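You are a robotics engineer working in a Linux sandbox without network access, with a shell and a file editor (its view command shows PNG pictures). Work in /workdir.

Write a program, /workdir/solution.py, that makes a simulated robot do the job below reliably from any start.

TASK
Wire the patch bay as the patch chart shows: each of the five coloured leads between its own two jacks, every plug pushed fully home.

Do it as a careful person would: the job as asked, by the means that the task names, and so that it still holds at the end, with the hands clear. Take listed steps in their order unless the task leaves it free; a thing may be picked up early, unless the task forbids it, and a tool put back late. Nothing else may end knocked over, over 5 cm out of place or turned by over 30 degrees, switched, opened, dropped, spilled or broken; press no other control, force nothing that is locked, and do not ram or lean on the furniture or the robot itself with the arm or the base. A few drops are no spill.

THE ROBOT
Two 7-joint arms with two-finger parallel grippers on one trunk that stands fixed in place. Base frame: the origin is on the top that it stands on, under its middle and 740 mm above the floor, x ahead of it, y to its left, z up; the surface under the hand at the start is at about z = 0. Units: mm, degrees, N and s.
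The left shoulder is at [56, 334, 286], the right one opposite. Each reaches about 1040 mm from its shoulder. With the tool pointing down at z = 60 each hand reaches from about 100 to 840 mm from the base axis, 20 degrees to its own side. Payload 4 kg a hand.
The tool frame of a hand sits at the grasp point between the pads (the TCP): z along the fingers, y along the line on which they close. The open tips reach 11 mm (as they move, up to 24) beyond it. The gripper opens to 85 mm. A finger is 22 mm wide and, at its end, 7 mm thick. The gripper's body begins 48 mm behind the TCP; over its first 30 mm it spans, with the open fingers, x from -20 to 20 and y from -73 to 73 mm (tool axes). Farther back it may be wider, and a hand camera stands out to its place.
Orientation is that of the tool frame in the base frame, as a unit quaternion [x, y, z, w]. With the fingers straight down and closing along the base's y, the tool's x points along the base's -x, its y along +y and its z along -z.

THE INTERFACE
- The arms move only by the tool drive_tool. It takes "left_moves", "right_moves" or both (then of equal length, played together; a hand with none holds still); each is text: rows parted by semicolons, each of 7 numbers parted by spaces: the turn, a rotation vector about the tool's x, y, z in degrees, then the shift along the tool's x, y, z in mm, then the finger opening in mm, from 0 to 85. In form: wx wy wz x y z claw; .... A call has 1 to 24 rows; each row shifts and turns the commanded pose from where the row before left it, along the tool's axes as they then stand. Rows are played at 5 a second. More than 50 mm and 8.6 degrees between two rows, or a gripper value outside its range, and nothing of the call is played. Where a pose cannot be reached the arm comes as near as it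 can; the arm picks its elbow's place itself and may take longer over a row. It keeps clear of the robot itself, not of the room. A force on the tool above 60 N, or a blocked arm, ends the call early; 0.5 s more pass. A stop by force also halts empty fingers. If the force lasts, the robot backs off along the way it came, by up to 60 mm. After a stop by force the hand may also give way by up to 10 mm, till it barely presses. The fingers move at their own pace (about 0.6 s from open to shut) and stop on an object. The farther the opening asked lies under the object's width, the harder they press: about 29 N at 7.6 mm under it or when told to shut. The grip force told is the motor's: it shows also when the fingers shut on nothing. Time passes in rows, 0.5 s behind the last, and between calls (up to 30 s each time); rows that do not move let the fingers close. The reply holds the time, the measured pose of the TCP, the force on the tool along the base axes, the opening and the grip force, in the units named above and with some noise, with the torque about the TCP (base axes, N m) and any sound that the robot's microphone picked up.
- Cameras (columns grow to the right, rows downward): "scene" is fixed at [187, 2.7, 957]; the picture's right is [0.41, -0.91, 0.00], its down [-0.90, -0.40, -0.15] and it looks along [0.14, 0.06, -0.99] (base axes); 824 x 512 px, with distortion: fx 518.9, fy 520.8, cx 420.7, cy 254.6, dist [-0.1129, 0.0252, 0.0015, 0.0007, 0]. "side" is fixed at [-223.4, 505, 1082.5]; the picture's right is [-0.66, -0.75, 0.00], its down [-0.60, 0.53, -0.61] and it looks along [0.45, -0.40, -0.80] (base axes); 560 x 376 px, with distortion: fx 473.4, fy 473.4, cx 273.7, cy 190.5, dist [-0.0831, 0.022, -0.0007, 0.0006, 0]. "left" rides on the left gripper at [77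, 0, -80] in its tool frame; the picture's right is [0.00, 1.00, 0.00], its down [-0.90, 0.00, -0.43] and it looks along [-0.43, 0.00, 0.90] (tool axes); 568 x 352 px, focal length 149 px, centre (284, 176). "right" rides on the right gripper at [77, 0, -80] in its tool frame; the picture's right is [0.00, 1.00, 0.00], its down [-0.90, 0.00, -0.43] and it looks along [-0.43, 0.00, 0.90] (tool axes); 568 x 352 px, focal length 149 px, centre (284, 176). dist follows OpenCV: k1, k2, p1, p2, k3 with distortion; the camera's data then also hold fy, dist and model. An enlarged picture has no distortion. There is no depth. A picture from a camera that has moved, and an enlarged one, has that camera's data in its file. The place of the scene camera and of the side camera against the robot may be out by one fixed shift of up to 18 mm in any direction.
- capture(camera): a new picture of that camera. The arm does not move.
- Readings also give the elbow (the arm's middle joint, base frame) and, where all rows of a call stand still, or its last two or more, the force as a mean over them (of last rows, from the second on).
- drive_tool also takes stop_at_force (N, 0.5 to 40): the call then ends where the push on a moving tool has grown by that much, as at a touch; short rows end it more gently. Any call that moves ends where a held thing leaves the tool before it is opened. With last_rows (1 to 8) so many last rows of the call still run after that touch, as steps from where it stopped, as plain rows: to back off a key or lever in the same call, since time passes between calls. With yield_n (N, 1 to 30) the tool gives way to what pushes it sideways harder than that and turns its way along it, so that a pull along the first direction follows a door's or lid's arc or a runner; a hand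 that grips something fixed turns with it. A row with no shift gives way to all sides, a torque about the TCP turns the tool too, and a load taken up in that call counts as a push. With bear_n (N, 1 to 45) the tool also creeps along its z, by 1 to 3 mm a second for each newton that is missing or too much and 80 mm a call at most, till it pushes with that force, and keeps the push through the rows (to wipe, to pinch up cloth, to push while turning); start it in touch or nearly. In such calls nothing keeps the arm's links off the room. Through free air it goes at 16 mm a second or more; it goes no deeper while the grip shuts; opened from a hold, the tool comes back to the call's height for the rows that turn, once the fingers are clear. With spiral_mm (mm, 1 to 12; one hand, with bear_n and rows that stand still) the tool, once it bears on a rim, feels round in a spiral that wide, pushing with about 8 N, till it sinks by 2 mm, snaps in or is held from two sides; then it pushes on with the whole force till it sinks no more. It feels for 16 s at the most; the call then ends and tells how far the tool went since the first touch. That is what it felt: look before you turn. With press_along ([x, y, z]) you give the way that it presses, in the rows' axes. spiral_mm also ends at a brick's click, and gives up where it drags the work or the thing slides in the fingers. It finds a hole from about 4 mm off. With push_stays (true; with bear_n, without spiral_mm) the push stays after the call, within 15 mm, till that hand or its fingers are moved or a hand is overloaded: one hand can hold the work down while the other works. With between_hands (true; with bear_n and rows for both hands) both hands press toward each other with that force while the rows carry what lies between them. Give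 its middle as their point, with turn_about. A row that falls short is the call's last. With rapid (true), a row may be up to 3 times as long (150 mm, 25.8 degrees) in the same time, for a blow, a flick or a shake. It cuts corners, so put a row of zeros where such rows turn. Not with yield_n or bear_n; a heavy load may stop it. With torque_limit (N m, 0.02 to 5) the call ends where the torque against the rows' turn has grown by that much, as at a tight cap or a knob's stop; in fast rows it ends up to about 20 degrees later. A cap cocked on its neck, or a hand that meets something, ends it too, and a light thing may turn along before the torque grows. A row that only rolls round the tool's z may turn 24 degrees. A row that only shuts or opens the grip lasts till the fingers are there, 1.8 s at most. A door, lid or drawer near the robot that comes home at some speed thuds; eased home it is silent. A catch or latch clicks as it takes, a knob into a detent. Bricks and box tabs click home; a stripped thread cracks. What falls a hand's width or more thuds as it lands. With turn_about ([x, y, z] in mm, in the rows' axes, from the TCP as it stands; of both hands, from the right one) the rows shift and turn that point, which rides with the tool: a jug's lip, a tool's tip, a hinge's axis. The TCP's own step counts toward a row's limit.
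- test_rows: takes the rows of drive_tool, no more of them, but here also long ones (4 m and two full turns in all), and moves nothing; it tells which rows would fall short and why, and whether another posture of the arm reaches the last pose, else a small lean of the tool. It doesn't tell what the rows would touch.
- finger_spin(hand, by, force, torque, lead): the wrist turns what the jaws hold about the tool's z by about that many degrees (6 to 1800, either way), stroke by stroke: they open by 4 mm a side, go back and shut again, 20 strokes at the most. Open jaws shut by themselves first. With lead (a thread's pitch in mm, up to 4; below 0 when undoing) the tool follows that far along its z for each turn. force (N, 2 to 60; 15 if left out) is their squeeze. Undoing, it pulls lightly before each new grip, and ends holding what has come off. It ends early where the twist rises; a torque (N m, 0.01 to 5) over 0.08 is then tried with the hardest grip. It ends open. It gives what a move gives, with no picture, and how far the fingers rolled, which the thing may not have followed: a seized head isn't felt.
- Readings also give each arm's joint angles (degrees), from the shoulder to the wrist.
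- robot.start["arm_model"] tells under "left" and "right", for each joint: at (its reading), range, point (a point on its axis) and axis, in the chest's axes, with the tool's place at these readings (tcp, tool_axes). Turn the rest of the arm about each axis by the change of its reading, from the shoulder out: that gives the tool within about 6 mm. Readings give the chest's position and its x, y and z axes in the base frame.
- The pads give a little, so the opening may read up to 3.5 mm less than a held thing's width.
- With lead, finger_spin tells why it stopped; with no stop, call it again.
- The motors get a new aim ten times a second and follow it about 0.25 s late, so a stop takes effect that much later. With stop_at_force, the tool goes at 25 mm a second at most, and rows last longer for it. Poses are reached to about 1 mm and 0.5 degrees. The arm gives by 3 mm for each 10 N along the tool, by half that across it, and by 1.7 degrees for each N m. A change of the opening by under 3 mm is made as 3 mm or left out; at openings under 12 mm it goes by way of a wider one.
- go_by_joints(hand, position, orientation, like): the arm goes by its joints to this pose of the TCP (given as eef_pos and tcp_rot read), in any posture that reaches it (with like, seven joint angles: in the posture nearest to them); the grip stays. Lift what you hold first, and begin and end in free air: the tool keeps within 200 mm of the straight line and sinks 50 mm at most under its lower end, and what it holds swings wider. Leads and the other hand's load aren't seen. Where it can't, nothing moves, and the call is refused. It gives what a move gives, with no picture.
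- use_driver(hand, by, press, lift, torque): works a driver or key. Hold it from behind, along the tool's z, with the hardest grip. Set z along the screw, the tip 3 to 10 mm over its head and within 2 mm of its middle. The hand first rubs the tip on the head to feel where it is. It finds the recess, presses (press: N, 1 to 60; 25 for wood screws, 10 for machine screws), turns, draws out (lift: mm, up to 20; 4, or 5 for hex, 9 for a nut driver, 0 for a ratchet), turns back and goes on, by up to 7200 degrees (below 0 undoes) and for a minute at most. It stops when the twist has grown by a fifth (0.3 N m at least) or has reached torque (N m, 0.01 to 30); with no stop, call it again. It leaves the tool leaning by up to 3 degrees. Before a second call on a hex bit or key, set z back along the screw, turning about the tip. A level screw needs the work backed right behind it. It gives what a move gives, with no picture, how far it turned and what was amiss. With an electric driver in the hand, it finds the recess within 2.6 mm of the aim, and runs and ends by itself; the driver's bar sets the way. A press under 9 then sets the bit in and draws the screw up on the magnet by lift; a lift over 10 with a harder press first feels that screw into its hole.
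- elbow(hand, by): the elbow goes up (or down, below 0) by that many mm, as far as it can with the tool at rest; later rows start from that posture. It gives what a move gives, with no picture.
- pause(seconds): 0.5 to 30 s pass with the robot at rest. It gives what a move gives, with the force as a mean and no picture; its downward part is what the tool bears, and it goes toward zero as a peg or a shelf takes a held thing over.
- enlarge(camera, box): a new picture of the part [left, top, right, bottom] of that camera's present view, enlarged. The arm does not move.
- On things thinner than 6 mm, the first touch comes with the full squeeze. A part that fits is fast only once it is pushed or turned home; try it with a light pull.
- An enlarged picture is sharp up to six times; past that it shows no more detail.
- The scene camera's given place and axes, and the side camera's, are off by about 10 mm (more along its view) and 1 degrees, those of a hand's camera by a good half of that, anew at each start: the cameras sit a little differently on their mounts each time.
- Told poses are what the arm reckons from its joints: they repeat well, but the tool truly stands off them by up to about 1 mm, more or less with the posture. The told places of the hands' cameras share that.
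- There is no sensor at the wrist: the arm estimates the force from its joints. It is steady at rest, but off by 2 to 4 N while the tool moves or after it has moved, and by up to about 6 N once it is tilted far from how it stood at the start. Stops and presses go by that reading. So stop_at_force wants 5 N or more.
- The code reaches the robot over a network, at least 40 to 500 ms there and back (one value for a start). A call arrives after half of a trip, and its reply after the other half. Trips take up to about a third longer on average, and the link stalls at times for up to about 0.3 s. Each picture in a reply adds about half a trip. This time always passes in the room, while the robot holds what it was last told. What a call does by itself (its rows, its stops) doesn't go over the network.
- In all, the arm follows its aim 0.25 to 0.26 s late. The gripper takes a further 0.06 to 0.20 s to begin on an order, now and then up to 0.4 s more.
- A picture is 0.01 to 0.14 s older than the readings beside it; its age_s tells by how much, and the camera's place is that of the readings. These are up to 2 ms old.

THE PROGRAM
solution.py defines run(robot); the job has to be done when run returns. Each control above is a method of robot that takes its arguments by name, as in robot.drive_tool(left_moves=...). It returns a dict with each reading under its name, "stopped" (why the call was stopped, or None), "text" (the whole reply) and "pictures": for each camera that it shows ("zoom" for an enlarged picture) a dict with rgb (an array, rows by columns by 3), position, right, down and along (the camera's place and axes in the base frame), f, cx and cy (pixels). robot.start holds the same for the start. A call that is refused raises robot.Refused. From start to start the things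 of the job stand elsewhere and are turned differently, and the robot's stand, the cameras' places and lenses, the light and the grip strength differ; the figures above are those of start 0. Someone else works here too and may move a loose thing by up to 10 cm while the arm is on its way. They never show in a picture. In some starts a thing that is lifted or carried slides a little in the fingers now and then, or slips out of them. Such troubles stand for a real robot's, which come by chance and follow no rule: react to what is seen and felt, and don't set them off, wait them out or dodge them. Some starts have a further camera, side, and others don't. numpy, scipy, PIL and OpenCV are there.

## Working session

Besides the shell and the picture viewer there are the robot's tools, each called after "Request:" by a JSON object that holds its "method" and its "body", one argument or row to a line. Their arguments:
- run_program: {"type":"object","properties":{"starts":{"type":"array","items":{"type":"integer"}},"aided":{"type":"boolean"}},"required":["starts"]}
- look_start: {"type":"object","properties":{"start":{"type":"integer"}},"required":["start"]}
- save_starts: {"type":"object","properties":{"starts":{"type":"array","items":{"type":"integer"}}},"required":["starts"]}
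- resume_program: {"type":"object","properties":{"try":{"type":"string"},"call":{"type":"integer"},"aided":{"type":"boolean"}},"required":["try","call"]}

Start 0 reads:
t: 0.0
left_eef_pos: [455.6, 296.5, 318.4]
left_tcp_rot: [-0.001, 1.0, 0.0, 0.001]
left_contact_force: [0.0, 0.0, 0.0]
left_ft_torque: [0.0, 0.0, 0.0]
left_opening: 85.1
left_finger_force: 0.0
left_joint angles: [-42.8, 27.7, -73.3, 88.8, 26.6, 83.4, 148.1]
left_elbow: [193.0, 465.9, 660.9]
right_eef_pos: [443.5, -122.2, 267.3]
right_tcp_rot: [0.0, 1.0, 0.0, 0.001]
right_contact_force: [0.0, 0.0, 0.0]
right_ft_torque: [0.0, 0.0, 0.0]
right_opening: 85.1
right_finger_force: 0.0
right_joint angles: [4.1, 23.3, -35.1, 89.4, 13.8, 71.7, 138.7]
right_elbow: [223.0, -325.1, 674.0]
chest position: [-0.1, -0.0, 285.9]
chest axes: [[1.0, 0.0004, 0.0], [-0.0004, 1.0, 0.0], [0.0, 0.0, 1.0]]
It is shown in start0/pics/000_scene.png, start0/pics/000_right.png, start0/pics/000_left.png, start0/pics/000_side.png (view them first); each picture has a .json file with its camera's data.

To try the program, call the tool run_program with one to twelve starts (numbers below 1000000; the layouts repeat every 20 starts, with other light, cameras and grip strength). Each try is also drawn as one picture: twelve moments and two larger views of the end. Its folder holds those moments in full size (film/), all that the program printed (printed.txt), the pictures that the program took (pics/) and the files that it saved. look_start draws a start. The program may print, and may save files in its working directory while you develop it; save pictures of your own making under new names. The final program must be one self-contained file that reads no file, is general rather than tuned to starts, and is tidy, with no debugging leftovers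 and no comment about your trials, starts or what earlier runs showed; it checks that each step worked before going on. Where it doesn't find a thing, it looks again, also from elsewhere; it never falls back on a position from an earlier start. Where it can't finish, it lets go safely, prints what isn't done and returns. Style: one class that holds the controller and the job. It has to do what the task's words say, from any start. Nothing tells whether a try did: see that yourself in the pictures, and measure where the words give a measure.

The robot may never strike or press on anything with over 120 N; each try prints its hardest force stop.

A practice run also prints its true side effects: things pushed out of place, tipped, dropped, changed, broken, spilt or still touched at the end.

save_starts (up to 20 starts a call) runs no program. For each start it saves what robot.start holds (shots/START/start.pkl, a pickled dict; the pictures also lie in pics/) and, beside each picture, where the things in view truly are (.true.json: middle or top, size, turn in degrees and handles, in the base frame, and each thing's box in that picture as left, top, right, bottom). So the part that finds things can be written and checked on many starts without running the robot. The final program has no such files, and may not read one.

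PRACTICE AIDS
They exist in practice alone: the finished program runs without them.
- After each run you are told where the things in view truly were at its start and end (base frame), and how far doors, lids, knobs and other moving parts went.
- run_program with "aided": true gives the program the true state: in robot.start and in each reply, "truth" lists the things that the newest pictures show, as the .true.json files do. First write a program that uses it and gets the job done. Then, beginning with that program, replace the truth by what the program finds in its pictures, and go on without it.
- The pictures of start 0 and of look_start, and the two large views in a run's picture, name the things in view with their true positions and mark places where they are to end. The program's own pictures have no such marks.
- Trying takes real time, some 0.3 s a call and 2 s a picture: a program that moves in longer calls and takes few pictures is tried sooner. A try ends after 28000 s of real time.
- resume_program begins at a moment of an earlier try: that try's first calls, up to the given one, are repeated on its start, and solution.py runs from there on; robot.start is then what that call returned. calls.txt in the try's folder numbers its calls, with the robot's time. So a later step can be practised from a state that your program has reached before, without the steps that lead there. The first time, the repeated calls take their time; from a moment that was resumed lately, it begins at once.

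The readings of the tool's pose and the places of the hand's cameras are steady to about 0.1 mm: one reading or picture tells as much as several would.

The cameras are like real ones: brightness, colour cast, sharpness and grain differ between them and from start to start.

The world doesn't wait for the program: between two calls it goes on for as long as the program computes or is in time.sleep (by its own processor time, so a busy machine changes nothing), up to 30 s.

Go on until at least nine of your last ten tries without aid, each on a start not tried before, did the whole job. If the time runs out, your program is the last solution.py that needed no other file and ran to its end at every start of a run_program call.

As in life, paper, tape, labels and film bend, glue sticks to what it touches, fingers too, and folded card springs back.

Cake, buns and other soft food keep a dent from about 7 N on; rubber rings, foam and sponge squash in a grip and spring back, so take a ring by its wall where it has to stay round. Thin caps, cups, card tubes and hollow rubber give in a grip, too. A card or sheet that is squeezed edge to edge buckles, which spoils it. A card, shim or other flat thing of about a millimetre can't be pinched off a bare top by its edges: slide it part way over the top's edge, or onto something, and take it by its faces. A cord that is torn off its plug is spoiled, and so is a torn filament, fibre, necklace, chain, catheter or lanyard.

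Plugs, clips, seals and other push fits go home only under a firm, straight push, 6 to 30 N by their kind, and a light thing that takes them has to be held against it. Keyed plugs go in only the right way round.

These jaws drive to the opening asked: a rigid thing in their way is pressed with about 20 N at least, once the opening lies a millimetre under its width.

```bash
cd /workdir; ls -laR . | head -50; cat start0/pics/*.json; nproc; free -g
```

```text
.:
total 16
drwxr-xr-x  4 agent agent 4096 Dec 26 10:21 .
drwxr-xr-x 22 root  root  4096 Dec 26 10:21 ..
drwxr-xr-x  2 agent agent 4096 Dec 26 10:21 pics
drwxr-xr-x  3 agent agent 4096 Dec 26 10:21 start0

./pics:
total 8
drwxr-xr-x 2 agent agent 4096 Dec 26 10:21 .
drwxr-xr-x 4 agent agent 4096 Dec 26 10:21 ..

./start0:
total 12
drwxr-xr-x 3 agent agent 4096 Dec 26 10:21 .
drwxr-xr-x 4 agent agent 4096 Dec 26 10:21 ..
drwxr-xr-x 2 agent agent 4096 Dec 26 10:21 pics

./start0/pics:
total 1504
drwxr-xr-x 2 agent agent   4096 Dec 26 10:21 .
drwxr-xr-x 3 agent agent   4096 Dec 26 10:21 ..
-rw-r--r-- 1 agent agent    192 Jan  1  1970 000_left.json
-rw-r--r-- 1 agent agent 298403 Jan  1  1970 000_left.png
-rw-r--r-- 1 agent agent    189 Jan  1  1970 000_right.json
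-rw-r--r-- 1 agent agent 281278 Jan  1  1970 000_right.png
-rw-r--r-- 1 agent agent    271 Jan  1  1970 000_scene.json
-rw-r--r-- 1 agent agent 566591 Jan  1  1970 000_scene.png
-rw-r--r-- 1 agent agent    276 Jan  1  1970 000_side.json
-rw-r--r-- 1 agent agent 360824 Jan  1  1970 000_side.png
{"position": [377.4, 296.4, 398.7], "right": [-0.0005, 1.0, -0.0005], "down": [0.9019, 0.0007, 0.432], "along": [0.432, -0.0002, -0.9019], "f": 148.8, "cx": 284.0, "cy": 176.0, "age_s": 0.036}{"position": [367.1, -121.7, 346.1], "right": [0.001, 1.0, 0.0005], "down": [0.9017, -0.0011, 0.4324], "along": [0.4324, 0.0, -0.9017], "f": 148.8, "cx": 284.0, "cy": 176.0, "age_s": 0.033}{"position": [187.0, 2.7, 957.0], "right": [0.4082, -0.9129, 0.0], "down": [-0.9025, -0.4035, -0.1507], "along": [0.1376, 0.0615, -0.9886], "f": 518.9, "cx": 420.7, "cy": 254.6, "fy": 520.8, "dist": [-0.1129, 0.0252, 0.0015, 0.0007, 0], "model": "radial", "age_s": 0.027}{"position": [-223.4, 505.0, 1082.5], "right": [-0.6621, -0.7494, 0.0], "down": [-0.5958, 0.5264, -0.6065], "along": [0.4545, -0.4016, -0.7951], "f": 473.4, "cx": 273.7, "cy": 190.5, "fy": 473.4, "dist": [-0.0831, 0.022, -0.0007, 0.0006, 0], "model": "radial", "age_s": 0.034}2
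               total        used        free      shared  buff/cache   available
Mem:               3           0           3           0           0           3
Swap:              0           0           0
```

View /workdir/start0/pics/000_scene.png

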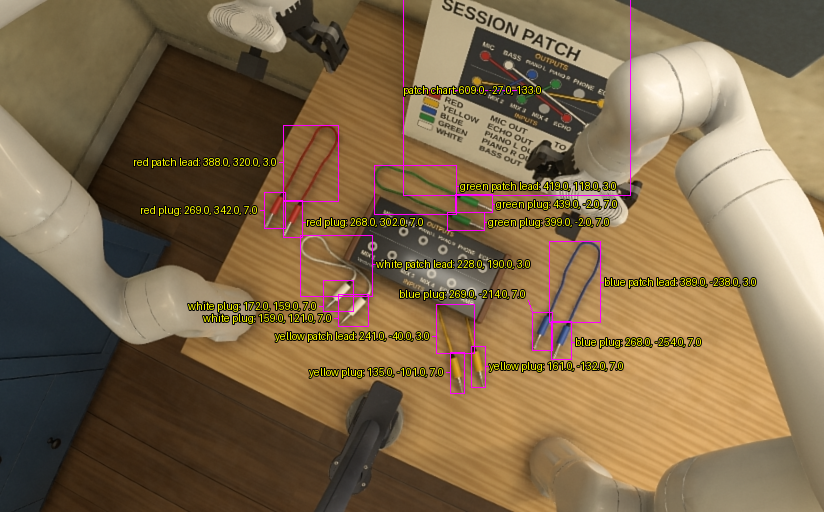

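View /workdir/start0/pics/000_right.png

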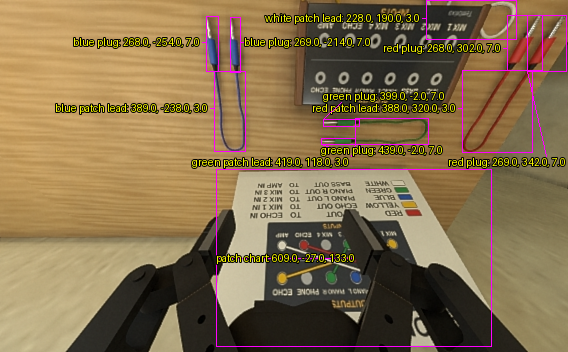

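View /workdir/start0/pics/000_left.png

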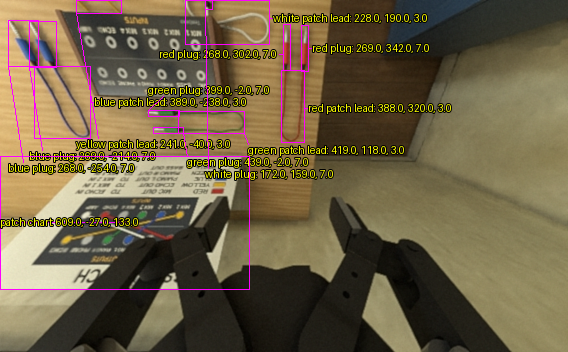

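View /workdir/start0/pics/000_side.png

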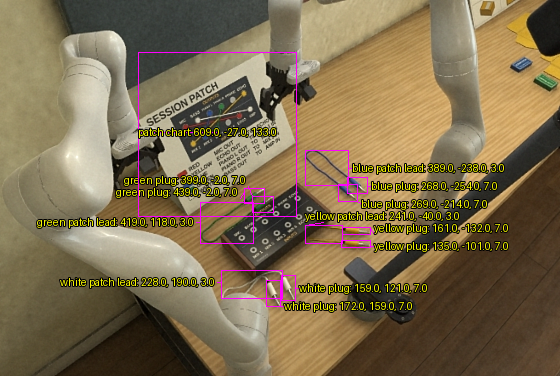

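Request:
{"method": "save_starts", "body": {
  "starts": [0,1,2,3,4,5,6,7,8,9,10,11,12,13,14,15,16,17,18,19]
}}

```text
shots/0: start.pkl, pics/000_scene.true.json, pics/000_right.true.json, pics/000_left.true.json, pics/000_side.true.json
shots/1: start.pkl, pics/000_scene.true.json, pics/000_right.true.json, pics/000_left.true.json, pics/000_side.true.json
shots/2: start.pkl, pics/000_scene.true.json, pics/000_right.true.json, pics/000_left.true.json, pics/000_side.true.json
shots/3: start.pkl, pics/000_scene.true.json, pics/000_right.true.json, pics/000_left.true.json, pics/000_side.true.json
shots/4: start.pkl, pics/000_scene.true.json, pics/000_right.true.json, pics/000_left.true.json, pics/000_side.true.json
shots/5: start.pkl, pics/000_scene.true.json, pics/000_right.true.json, pics/000_left.true.json, pics/000_side.true.json
shots/6: start.pkl, pics/000_scene.true.json, pics/000_right.true.json, pics/000_left.true.json, pics/000_side.true.json
shots/7: start.pkl, pics/000_scene.true.json, pics/000_right.true.json, pics/000_left.true.json, pics/000_side.true.json
shots/8: start.pkl, pics/000_scene.true.json, pics/000_right.true.json, pics/000_left.true.json, pics/000_side.true.json
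shots/9: start.pkl, pics/000_scene.true.json, pics/000_right.true.json, pics/000_left.true.json, pics/000_side.true.json
shots/10: start.pkl, pics/000_scene.true.json, pics/000_right.true.json, pics/000_left.true.json, pics/000_side.true.json
shots/11: start.pkl, pics/000_scene.true.json, pics/000_right.true.json, pics/000_left.true.json, pics/000_side.true.json
shots/12: start.pkl, pics/000_scene.true.json, pics/000_right.true.json, pics/000_left.true.json, pics/000_side.true.json
shots/13: start.pkl, pics/000_scene.true.json, pics/000_right.true.json, pics/000_left.true.json, pics/000_side.true.json
shots/14: start.pkl, pics/000_scene.true.json, pics/000_right.true.json, pics/000_left.true.json, pics/000_side.true.json
shots/15: start.pkl, pics/000_scene.true.json, pics/000_right.true.json, pics/000_left.true.json, pics/000_side.true.json
shots/16: start.pkl, pics/000_scene.true.json, pics/000_right.true.json, pics/000_left.true.json, pics/000_side.true.json
shots/17: start.pkl, pics/000_scene.true.json, pics/000_right.true.json, pics/000_left.true.json, pics/000_side.true.json
shots/18: start.pkl, pics/000_scene.true.json, pics/000_right.true.json, pics/000_left.true.json, pics/000_side.true.json
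shots/19: start.pkl, pics/000_scene.true.json, pics/000_right.true.json, pics/000_left.true.json, pics/000_side.true.json
```

```bash
cd /workdir; ls shots/0 shots/0/pics; cat shots/0/pics/000_scene.true.json; python3 -c "
import pickle
s=pickle.load(open('shots/0/start.pkl','rb'))
for k,v in s.items():
    if k!='pictures': print(k,repr(v))
for k,v in s['pictures'].items(): print(k,{a:(b if a!='rgb' else b.shape) for a,b in v.items()})
"; python3 -c "import cv2,scipy,numpy,sys;print(cv2.__version__,scipy.__version__,numpy.__version__,sys.version)"; pip list 2>/dev/null
```

```text
shots/0:
pics
start.pkl

shots/0/pics:
000_left.json
000_left.png
000_left.true.json
000_right.json
000_right.png
000_right.true.json
000_scene.json
000_scene.png
000_scene.true.json
000_side.json
000_side.png
000_side.true.json
{"time_s": 0.0, "things": [{"name": "red patch lead", "centre": [388.0, 320.0, 3.0], "corners": [[304.0, 302.0, 7.0], [457.0, 301.0, 2.0], [461.0, 332.0, 2.0], [305.0, 342.0, 7.0]], "top_z": 7.0, "box": [283, 125, 338, 201]}, {"name": "red plug", "centre": [269.0, 342.0, 7.0], "size": [14.0, 14.0, 76.0], "yaw": -91.0, "tilt": 90, "foot_top_z": [0.0, 14.0], "box": [264, 192, 285, 228]}, {"name": "red plug", "centre": [268.0, 302.0, 7.0], "size": [14.0, 14.0, 76.0], "yaw": -91.0, "tilt": 90, "foot_top_z": [0.0, 14.0], "box": [283, 200, 302, 237]}, {"name": "yellow patch lead", "centre": [241.0, -40.0, 3.0], "corners": [[163.0, -78.0, 7.0], [190.0, -110.0, 7.0], [303.0, -4.0, 2.0], [282.0, 19.0, 2.0]], "top_z": 7.0, "box": [436, 304, 474, 353]}, {"name": "yellow plug", "centre": [135.0, -101.0, 7.0], "size": [14.0, 14.0, 76.0], "yaw": -51.0, "tilt": 90, "foot_top_z": [0.0, 14.0], "box": [450, 352, 464, 393]}, {"name": "yellow plug", "centre": [161.0, -132.0, 7.0], "size":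 [14.0, 14.0, 76.0], "yaw": -52.0, "tilt": 90, "foot_top_z": [-1.0, 15.0], "box": [471, 346, 485, 387]}, {"name": "blue patch lead", "centre": [389.0, -238.0, 3.0], "corners": [[304.0, -255.0, 7.0], [456.0, -257.0, 2.0], [456.0, -226.0, 2.0], [305.0, -215.0, 7.0]], "top_z": 7.0, "box": [549, 241, 600, 322]}, {"name": "blue plug", "centre": [269.0, -214.0, 7.0], "size": [14.0, 14.0, 76.0], "yaw": -92.0, "tilt": 90, "foot_top_z": [0.0, 14.0], "box": [532, 312, 552, 350]}, {"name": "blue plug", "centre": [268.0, -254.0, 7.0], "size": [14.0, 14.0, 76.0], "yaw": -92.0, "tilt": 90, "foot_top_z": [0.0, 14.0], "box": [551, 321, 571, 359]}, {"name": "green patch lead", "centre": [419.0, 118.0, 3.0], "corners": [[401.0, 187.0, 2.0], [399.0, 34.0, 7.0], [439.0, 34.0, 7.0], [432.0, 190.0, 2.0]], "top_z": 7.0, "box": [374, 165, 456, 214]}, {"name": "green plug", "centre": [399.0, -2.0, 7.0], "size": [14.0, 14.0, 76.0], "yaw": 0.0, "tilt": 90, "foot_top_z": [0.0, 14.0], "box": [447, 212, 484, 230]}, {"name": "green plug", "centre": [439.0, -2.0, 7.0], "size": [14.0, 14.0, 76.0], "yaw": 0.0, "tilt": 90, "foot_top_z": [0.0, 14.0], "box": [455, 194, 492, 212]}, {"name": "white patch lead", "centre": [228.0, 190.0, 3.0], "corners": [[193.0, 110.0, 7.0], [214.0, 112.0, 5.0], [253.0, 255.0, 2.0], [223.0, 261.0, 3.0]], "top_z": 7.0, "box": [300, 235, 372, 296]}, {"name": "white plug", "centre": [172.0, 159.0, 7.0], "size": [14.0, 14.0, 76.0], "yaw": -108.0, "tilt": 90, "foot_top_z": [0.0, 14.0], "box": [323, 280, 353, 311]}, {"name": "white plug", "centre": [159.0, 121.0, 7.0], "size": [14.0, 14.0, 76.0], "yaw": -108.0, "tilt": 90, "foot_top_z": [0.0, 14.0], "box": [338, 294, 368, 326]}, {"name": "patch chart", "centre": [609.0, -27.0, 133.0], "size": [420.0, 193.0, 265.0], "yaw": -89.0, "tilt":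 0, "foot_top_z": [0.0, 265.0], "box": [403, -13, 630, 195]}]}stopped None
text 't: 0.0\nleft_eef_pos: [455.6, 296.5, 318.4]\nleft_tcp_rot: [-0.001, 1.0, 0.0, 0.001]\nleft_contact_force: [0.0, 0.0, 0.0]\nleft_ft_torque: [0.0, 0.0, 0.0]\nleft_opening: 85.1\nleft_finger_force: 0.0\nleft_joint angles: [-42.8, 27.7, -73.3, 88.8, 26.6, 83.4, 148.1]\nleft_elbow: [193.0, 465.9, 660.9]\nright_eef_pos: [443.5, -122.2, 267.3]\nright_tcp_rot: [0.0, 1.0, 0.0, 0.001]\nright_contact_force: [0.0, 0.0, 0.0]\nright_ft_torque: [0.0, 0.0, 0.0]\nright_opening: 85.1\nright_finger_force: 0.0\nright_joint angles: [4.1, 23.3, -35.1, 89.4, 13.8, 71.7, 138.7]\nright_elbow: [223.0, -325.1, 674.0]\nchest position: [-0.1, -0.0, 285.9]\nchest axes: [[1.0, 0.0004, 0.0], [-0.0004, 1.0, 0.0], [0.0, 0.0, 1.0]]'
t 0.0
left_eef_pos [455.6, 296.5, 318.4]
left_tcp_rot [-0.001, 1.0, 0.0, 0.001]
left_contact_force [0.0, 0.0, 0.0]
left_ft_torque [0.0, 0.0, 0.0]
left_opening 85.1
left_finger_force 0.0
left_joint angles [-42.8, 27.7, -73.3, 88.8, 26.6, 83.4, 148.1]
left_elbow [193.0, 465.9, 660.9]
right_eef_pos [443.5, -122.2, 267.3]
right_tcp_rot [0.0, 1.0, 0.0, 0.001]
right_contact_force [0.0, 0.0, 0.0]
right_ft_torque [0.0, 0.0, 0.0]
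right_opening 85.1
right_finger_force 0.0
right_joint angles [4.1, 23.3, -35.1, 89.4, 13.8, 71.7, 138.7]
right_elbow [223.0, -325.1, 674.0]
chest position [-0.1, -0.0, 285.9]
chest axes [[1.0, 0.0004, 0.0], [-0.0004, 1.0, 0.0], [0.0, 0.0, 1.0]]
arm_model {'left': {'at': [-42.77, 27.7, -73.33, 88.77, 26.65, 83.37, 148.11], 'range': [[-175.0, 175.0], [-126.0, 126.0], [-175.0, 175.0], [2.0, 145.0], [-175.0, 175.0], [-117.0, 117.0], [-175.0, 175.0]], 'point': [[60.0, 330.0, -128.3], [56.4, 333.9, 0.0], [123.8, 405.0, 186.3], [192.9, 466.4, 375.4], [366.1, 352.2, 354.4], [455.4, 296.5, 342.3], [455.5, 296.3, 174.9]], 'axis': [[0.0, 0.0, -1.0], [-0.679, 0.7341, 0.0], [0.3412, 0.3156, 0.8854], [0.4279, 0.7865, -0.4453], [0.844, -0.524, -0.1143], [0.5274, 0.8496, 0.0004], [0.0011, -0.0003, -1.0]], 'slides': [False, False, False, False, False, False, False], 'tcp': [455.6, 296.3, 32.8], 'tool_axes': [[-1.0, -0.001, -0.0011], [-0.001, 1.0, -0.0003], [0.0011, -0.0003, -1.0]]}, 'right': {'at': [4.08, 23.25, -35.08, 89.37, 13.85, 71.69, 138.65], 'range': [[-175.0, 175.0], [-126.0, 126.0], [-175.0, 175.0], [2.0, 145.0], [-175.0, 175.0], [-117.0, 117.0], [-175.0, 175.0]], 'point': [[60.0, -330.0, -128.3], [60.4, -335.4, 0.0], [143.7, -335.8, 193.3], [222.8, -324.9, 388.1], [367.8, -189.3, 324.3], [443.2, -122.8, 291.1], [443.3, -122.5, 123.7]], 'axis': [[0.0, 0.0, 1.0], [-0.0711, 0.9975, 0.0], [-0.3938, -0.0281, -0.9188], [-0.5848, 0.7788, 0.2269], [-0.7134, -0.627, 0.3129], [-0.6602, 0.7511, -0.0004], [-0.0012, -0.0005, 1.0]], 'slides': [False, False, False, False, False, False, False], 'tcp': [443.5, -122.5, -18.4], 'tool_axes': [[-1.0, 0.0005, -0.0012], [0.0005, 1.0, 0.0005], [0.0012, 0.0005, -1.0]]}}
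scene {'position': array([187. ,   2.7, 957. ]), 'right': array([ 0.4082, -0.9129,  0.    ]), 'down': array([-0.9025, -0.4035, -0.1507]), 'along': array([ 0.1376,  0.0615, -0.9886]), 'f': 518.9, 'cx': 420.7, 'cy': 254.6, 'fy': 520.8, 'dist': array([-0.1129,  0.0252,  0.0015,  0.0007,  0.    ]), 'model': 'radial', 'age_s': 0.027, 'rgb': (512, 824, 3)}
right {'position': array([ 367.1, -121.7,  346.1]), 'right': array([1.e-03, 1.e+00, 5.e-04]), 'down': array([ 0.9017, -0.0011,  0.4324]), 'along': array([ 0.4324,  0.    , -0.9017]), 'f': 148.8, 'cx': 284.0, 'cy': 176.0, 'age_s': 0.033, 'rgb': (352, 568, 3)}
left {'position': array([377.4, 296.4, 398.7]), 'right': array([-5.e-04,  1.e+00, -5.e-04]), 'down': array([9.019e-01, 7.000e-04, 4.320e-01]), 'along': array([ 4.320e-01, -2.000e-04, -9.019e-01]), 'f': 148.8, 'cx': 284.0, 'cy': 176.0, 'age_s': 0.036, 'rgb': (352, 568, 3)}
side {'position': array([-223.4,  505. , 1082.5]), 'right': array([-0.6621, -0.7494,  0.    ]), 'down': array([-0.5958,  0.5264, -0.6065]), 'along': array([ 0.4545, -0.4016, -0.7951]), 'f': 473.4, 'cx': 273.7, 'cy': 190.5, 'fy': 473.4, 'dist': array([-0.0831,  0.022 , -0.0007,  0.0006,  0.    ]), 'model': 'radial', 'age_s': 0.034, 'rgb': (376, 560, 3)}
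4.12.0 1.16.1 2.3.5 3.13.15 (main, Aug  5 2026, 12:25:43) [GCC 15.3.0]
```

```bash
cd /workdir; mkdir -p v; cat > mont.py <<'E'
import pickle,cv2,numpy as np
for g in range(5):
    ims=[]
    for i in range(g*4,g*4+4):
        s=pickle.load(open(f'shots/{i}/start.pkl','rb'))
        im=s['pictures']['scene']['rgb'][...,::-1].copy()
        cv2.putText(im,str(i),(10,30),0,1,(0,0,255),2)
        ims.append(im)
        print(i,list(s['pictures']),s['left_eef_pos'],s['right_eef_pos'],s['chest position'],s['pictures']['scene']['position'],s['pictures']['scene']['f'],s['pictures']['left']['f'],s['pictures']['left']['rgb'].shape,im.shape, s['arm_model']['left']['point'][1])
    cv2.imwrite(f'v/m{g}.png',np.vstack([np.hstack(ims[:2]),np.hstack(ims[2:])]))
E
python3 mont.py
```

```text
0 ['scene', 'right', 'left', 'side'] [455.6, 296.5, 318.4] [443.5, -122.2, 267.3] [-0.1, -0.0, 285.9] [187.    2.7 957. ] 518.9 148.8 (352, 568, 3) (512, 824, 3) [56.4, 333.9, 0.0]
1 ['scene', 'right', 'left', 'side'] [456.7, 598.2, 293.5] [376.5, -14.0, 315.6] [0.2, 0.2, 285.6] [ 43.9 204.6 927.4] 515.0 148.8 (352, 568, 3) (512, 824, 3) [58.5, 335.1, 0.0]
2 ['scene', 'right', 'left', 'side'] [416.0, 436.4, 267.9] [375.4, 24.0, 298.3] [0.0, 0.0, 285.5] [285.6  94.9 976.9] 518.4 148.8 (352, 568, 3) (512, 824, 3) [61.7, 335.1, 0.0]
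3 ['scene', 'right', 'left', 'side'] [382.8, 254.9, 366.9] [436.9, -143.6, 349.1] [-0.1, -0.1, 285.8] [ 41.4 219.9 928.7] 496.6 148.8 (352, 568, 3) (512, 824, 3) [57.1, 334.6, 0.0]
4 ['scene', 'right', 'left', 'side'] [375.8, 264.9, 345.8] [369.9, -68.6, 359.4] [0.2, -0.0, 285.8] [-22.8  53.8 944.4] 636.5 148.8 (352, 568, 3) (512, 824, 3) [56.8, 334.3, 0.0]
5 ['scene', 'right', 'left', 'side'] [389.8, 538.9, 356.9] [375.8, 18.3, 351.2] [0.0, -0.2, 285.8] [113.6 241.1 920.2] 526.1 148.8 (352, 568, 3) (512, 824, 3) [59.1, 335.3, 0.0]
6 ['scene', 'right', 'left', 'side'] [475.5, 264.2, 294.5] [366.8, -87.2, 358.7] [0.1, -0.1, 285.7] [ -63.7  200.3 1255.1] 636.5 148.8 (352, 568, 3) (512, 824, 3) [58.2, 335.1, 0.0]
7 ['scene', 'right', 'left', 'side'] [472.3, 603.9, 282.5] [375.2, 28.6, 317.1] [-0.2, 0.1, 285.6] [ 416.2  337.6 1005.1] 505.9 148.8 (352, 568, 3) (512, 824, 3) [58.5, 335.2, 0.0]
8 ['scene', 'right', 'left', 'side'] [422.8, 463.9, 360.7] [376.2, -5.4, 322.1] [-0.2, 0.1, 285.8] [476.9 148.2 962.2] 596.7 148.8 (352, 568, 3) (512, 824, 3) [61.7, 335.1, 0.0]
9 ['scene', 'right', 'left', 'side'] [451.0, 303.5, 339.8] [433.9, -152.3, 266.2] [0.1, -0.1, 285.7] [180.   71.3 995.5] 502.0 148.8 (352, 568, 3) (512, 824, 3) [56.3, 333.9, 0.0]
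10 ['scene', 'right', 'left', 'side'] [439.4, 319.8, 309.6] [366.6, -82.8, 325.6] [-0.1, 0.0, 285.8] [-34.  118.9 906.5] 636.5 148.8 (352, 568, 3) (512, 824, 3) [55.8, 333.4, 0.0]
11 ['scene', 'right', 'left', 'side'] [402.3, 580.6, 293.9] [369.7, 68.2, 284.2] [0.0, 0.0, 285.9] [400.  545.8 954.3] 598.7 148.8 (352, 568, 3) (512, 824, 3) [58.1, 335.0, 0.0]
12 ['scene', 'right', 'left', 'side'] [456.7, 294.8, 319.1] [446.4, -109.3, 331.3] [0.0, -0.0, 285.8] [ 58.8 -63.2 953.7] 522.6 148.8 (352, 568, 3) (512, 824, 3) [56.4, 334.0, 0.0]
13 ['scene', 'right', 'left', 'side'] [428.7, 417.1, 330.4] [376.8, 7.1, 367.6] [-0.1, -0.0, 285.8] [189.8   6.  927.9] 517.0 148.8 (352, 568, 3) (512, 824, 3) [63.3, 334.3, 0.0]
14 ['scene', 'right', 'left', 'side'] [414.0, 199.8, 278.5] [453.2, -74.8, 333.6] [-0.1, -0.2, 285.7] [ 30.2  24.  936.9] 588.0 148.8 (352, 568, 3) (512, 824, 3) [59.2, 335.3, 0.0]
15 ['scene', 'right', 'left', 'side'] [414.7, 527.4, 318.1] [374.0, 34.2, 325.3] [0.1, -0.0, 285.8] [120.4 227.2 932.5] 524.3 148.8 (352, 568, 3) (512, 824, 3) [59.6, 335.4, 0.0]
16 ['scene', 'right', 'left', 'side'] [336.7, 166.1, 366.0] [446.1, -110.9, 259.1] [-0.1, 0.0, 285.7] [  75.1   45.3 1011.2] 636.5 148.8 (352, 568, 3) (512, 824, 3) [61.8, 335.1, 0.0]
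17 ['scene', 'right', 'left', 'side'] [420.7, 343.8, 312.7] [452.0, -85.1, 267.1] [-0.1, -0.1, 285.7] [-63.2  16.3 924.7] 627.5 148.8 (352, 568, 3) (512, 824, 3) [64.7, 327.3, 0.0]
18 ['scene', 'right', 'left', 'side'] [415.6, 196.0, 295.9] [445.4, -114.5, 267.3] [-0.0, 0.0, 285.7] [110.6  82.5 956.1] 588.6 148.8 (352, 568, 3) (512, 824, 3) [59.9, 335.4, 0.0]
19 ['scene', 'right', 'left', 'side'] [467.0, 278.6, 326.5] [367.3, -81.8, 366.1] [0.0, -0.0, 285.8] [ 89.7 129.7 963.2] 609.7 148.8 (352, 568, 3) (512, 824, 3) [57.1, 334.5, 0.0]
```

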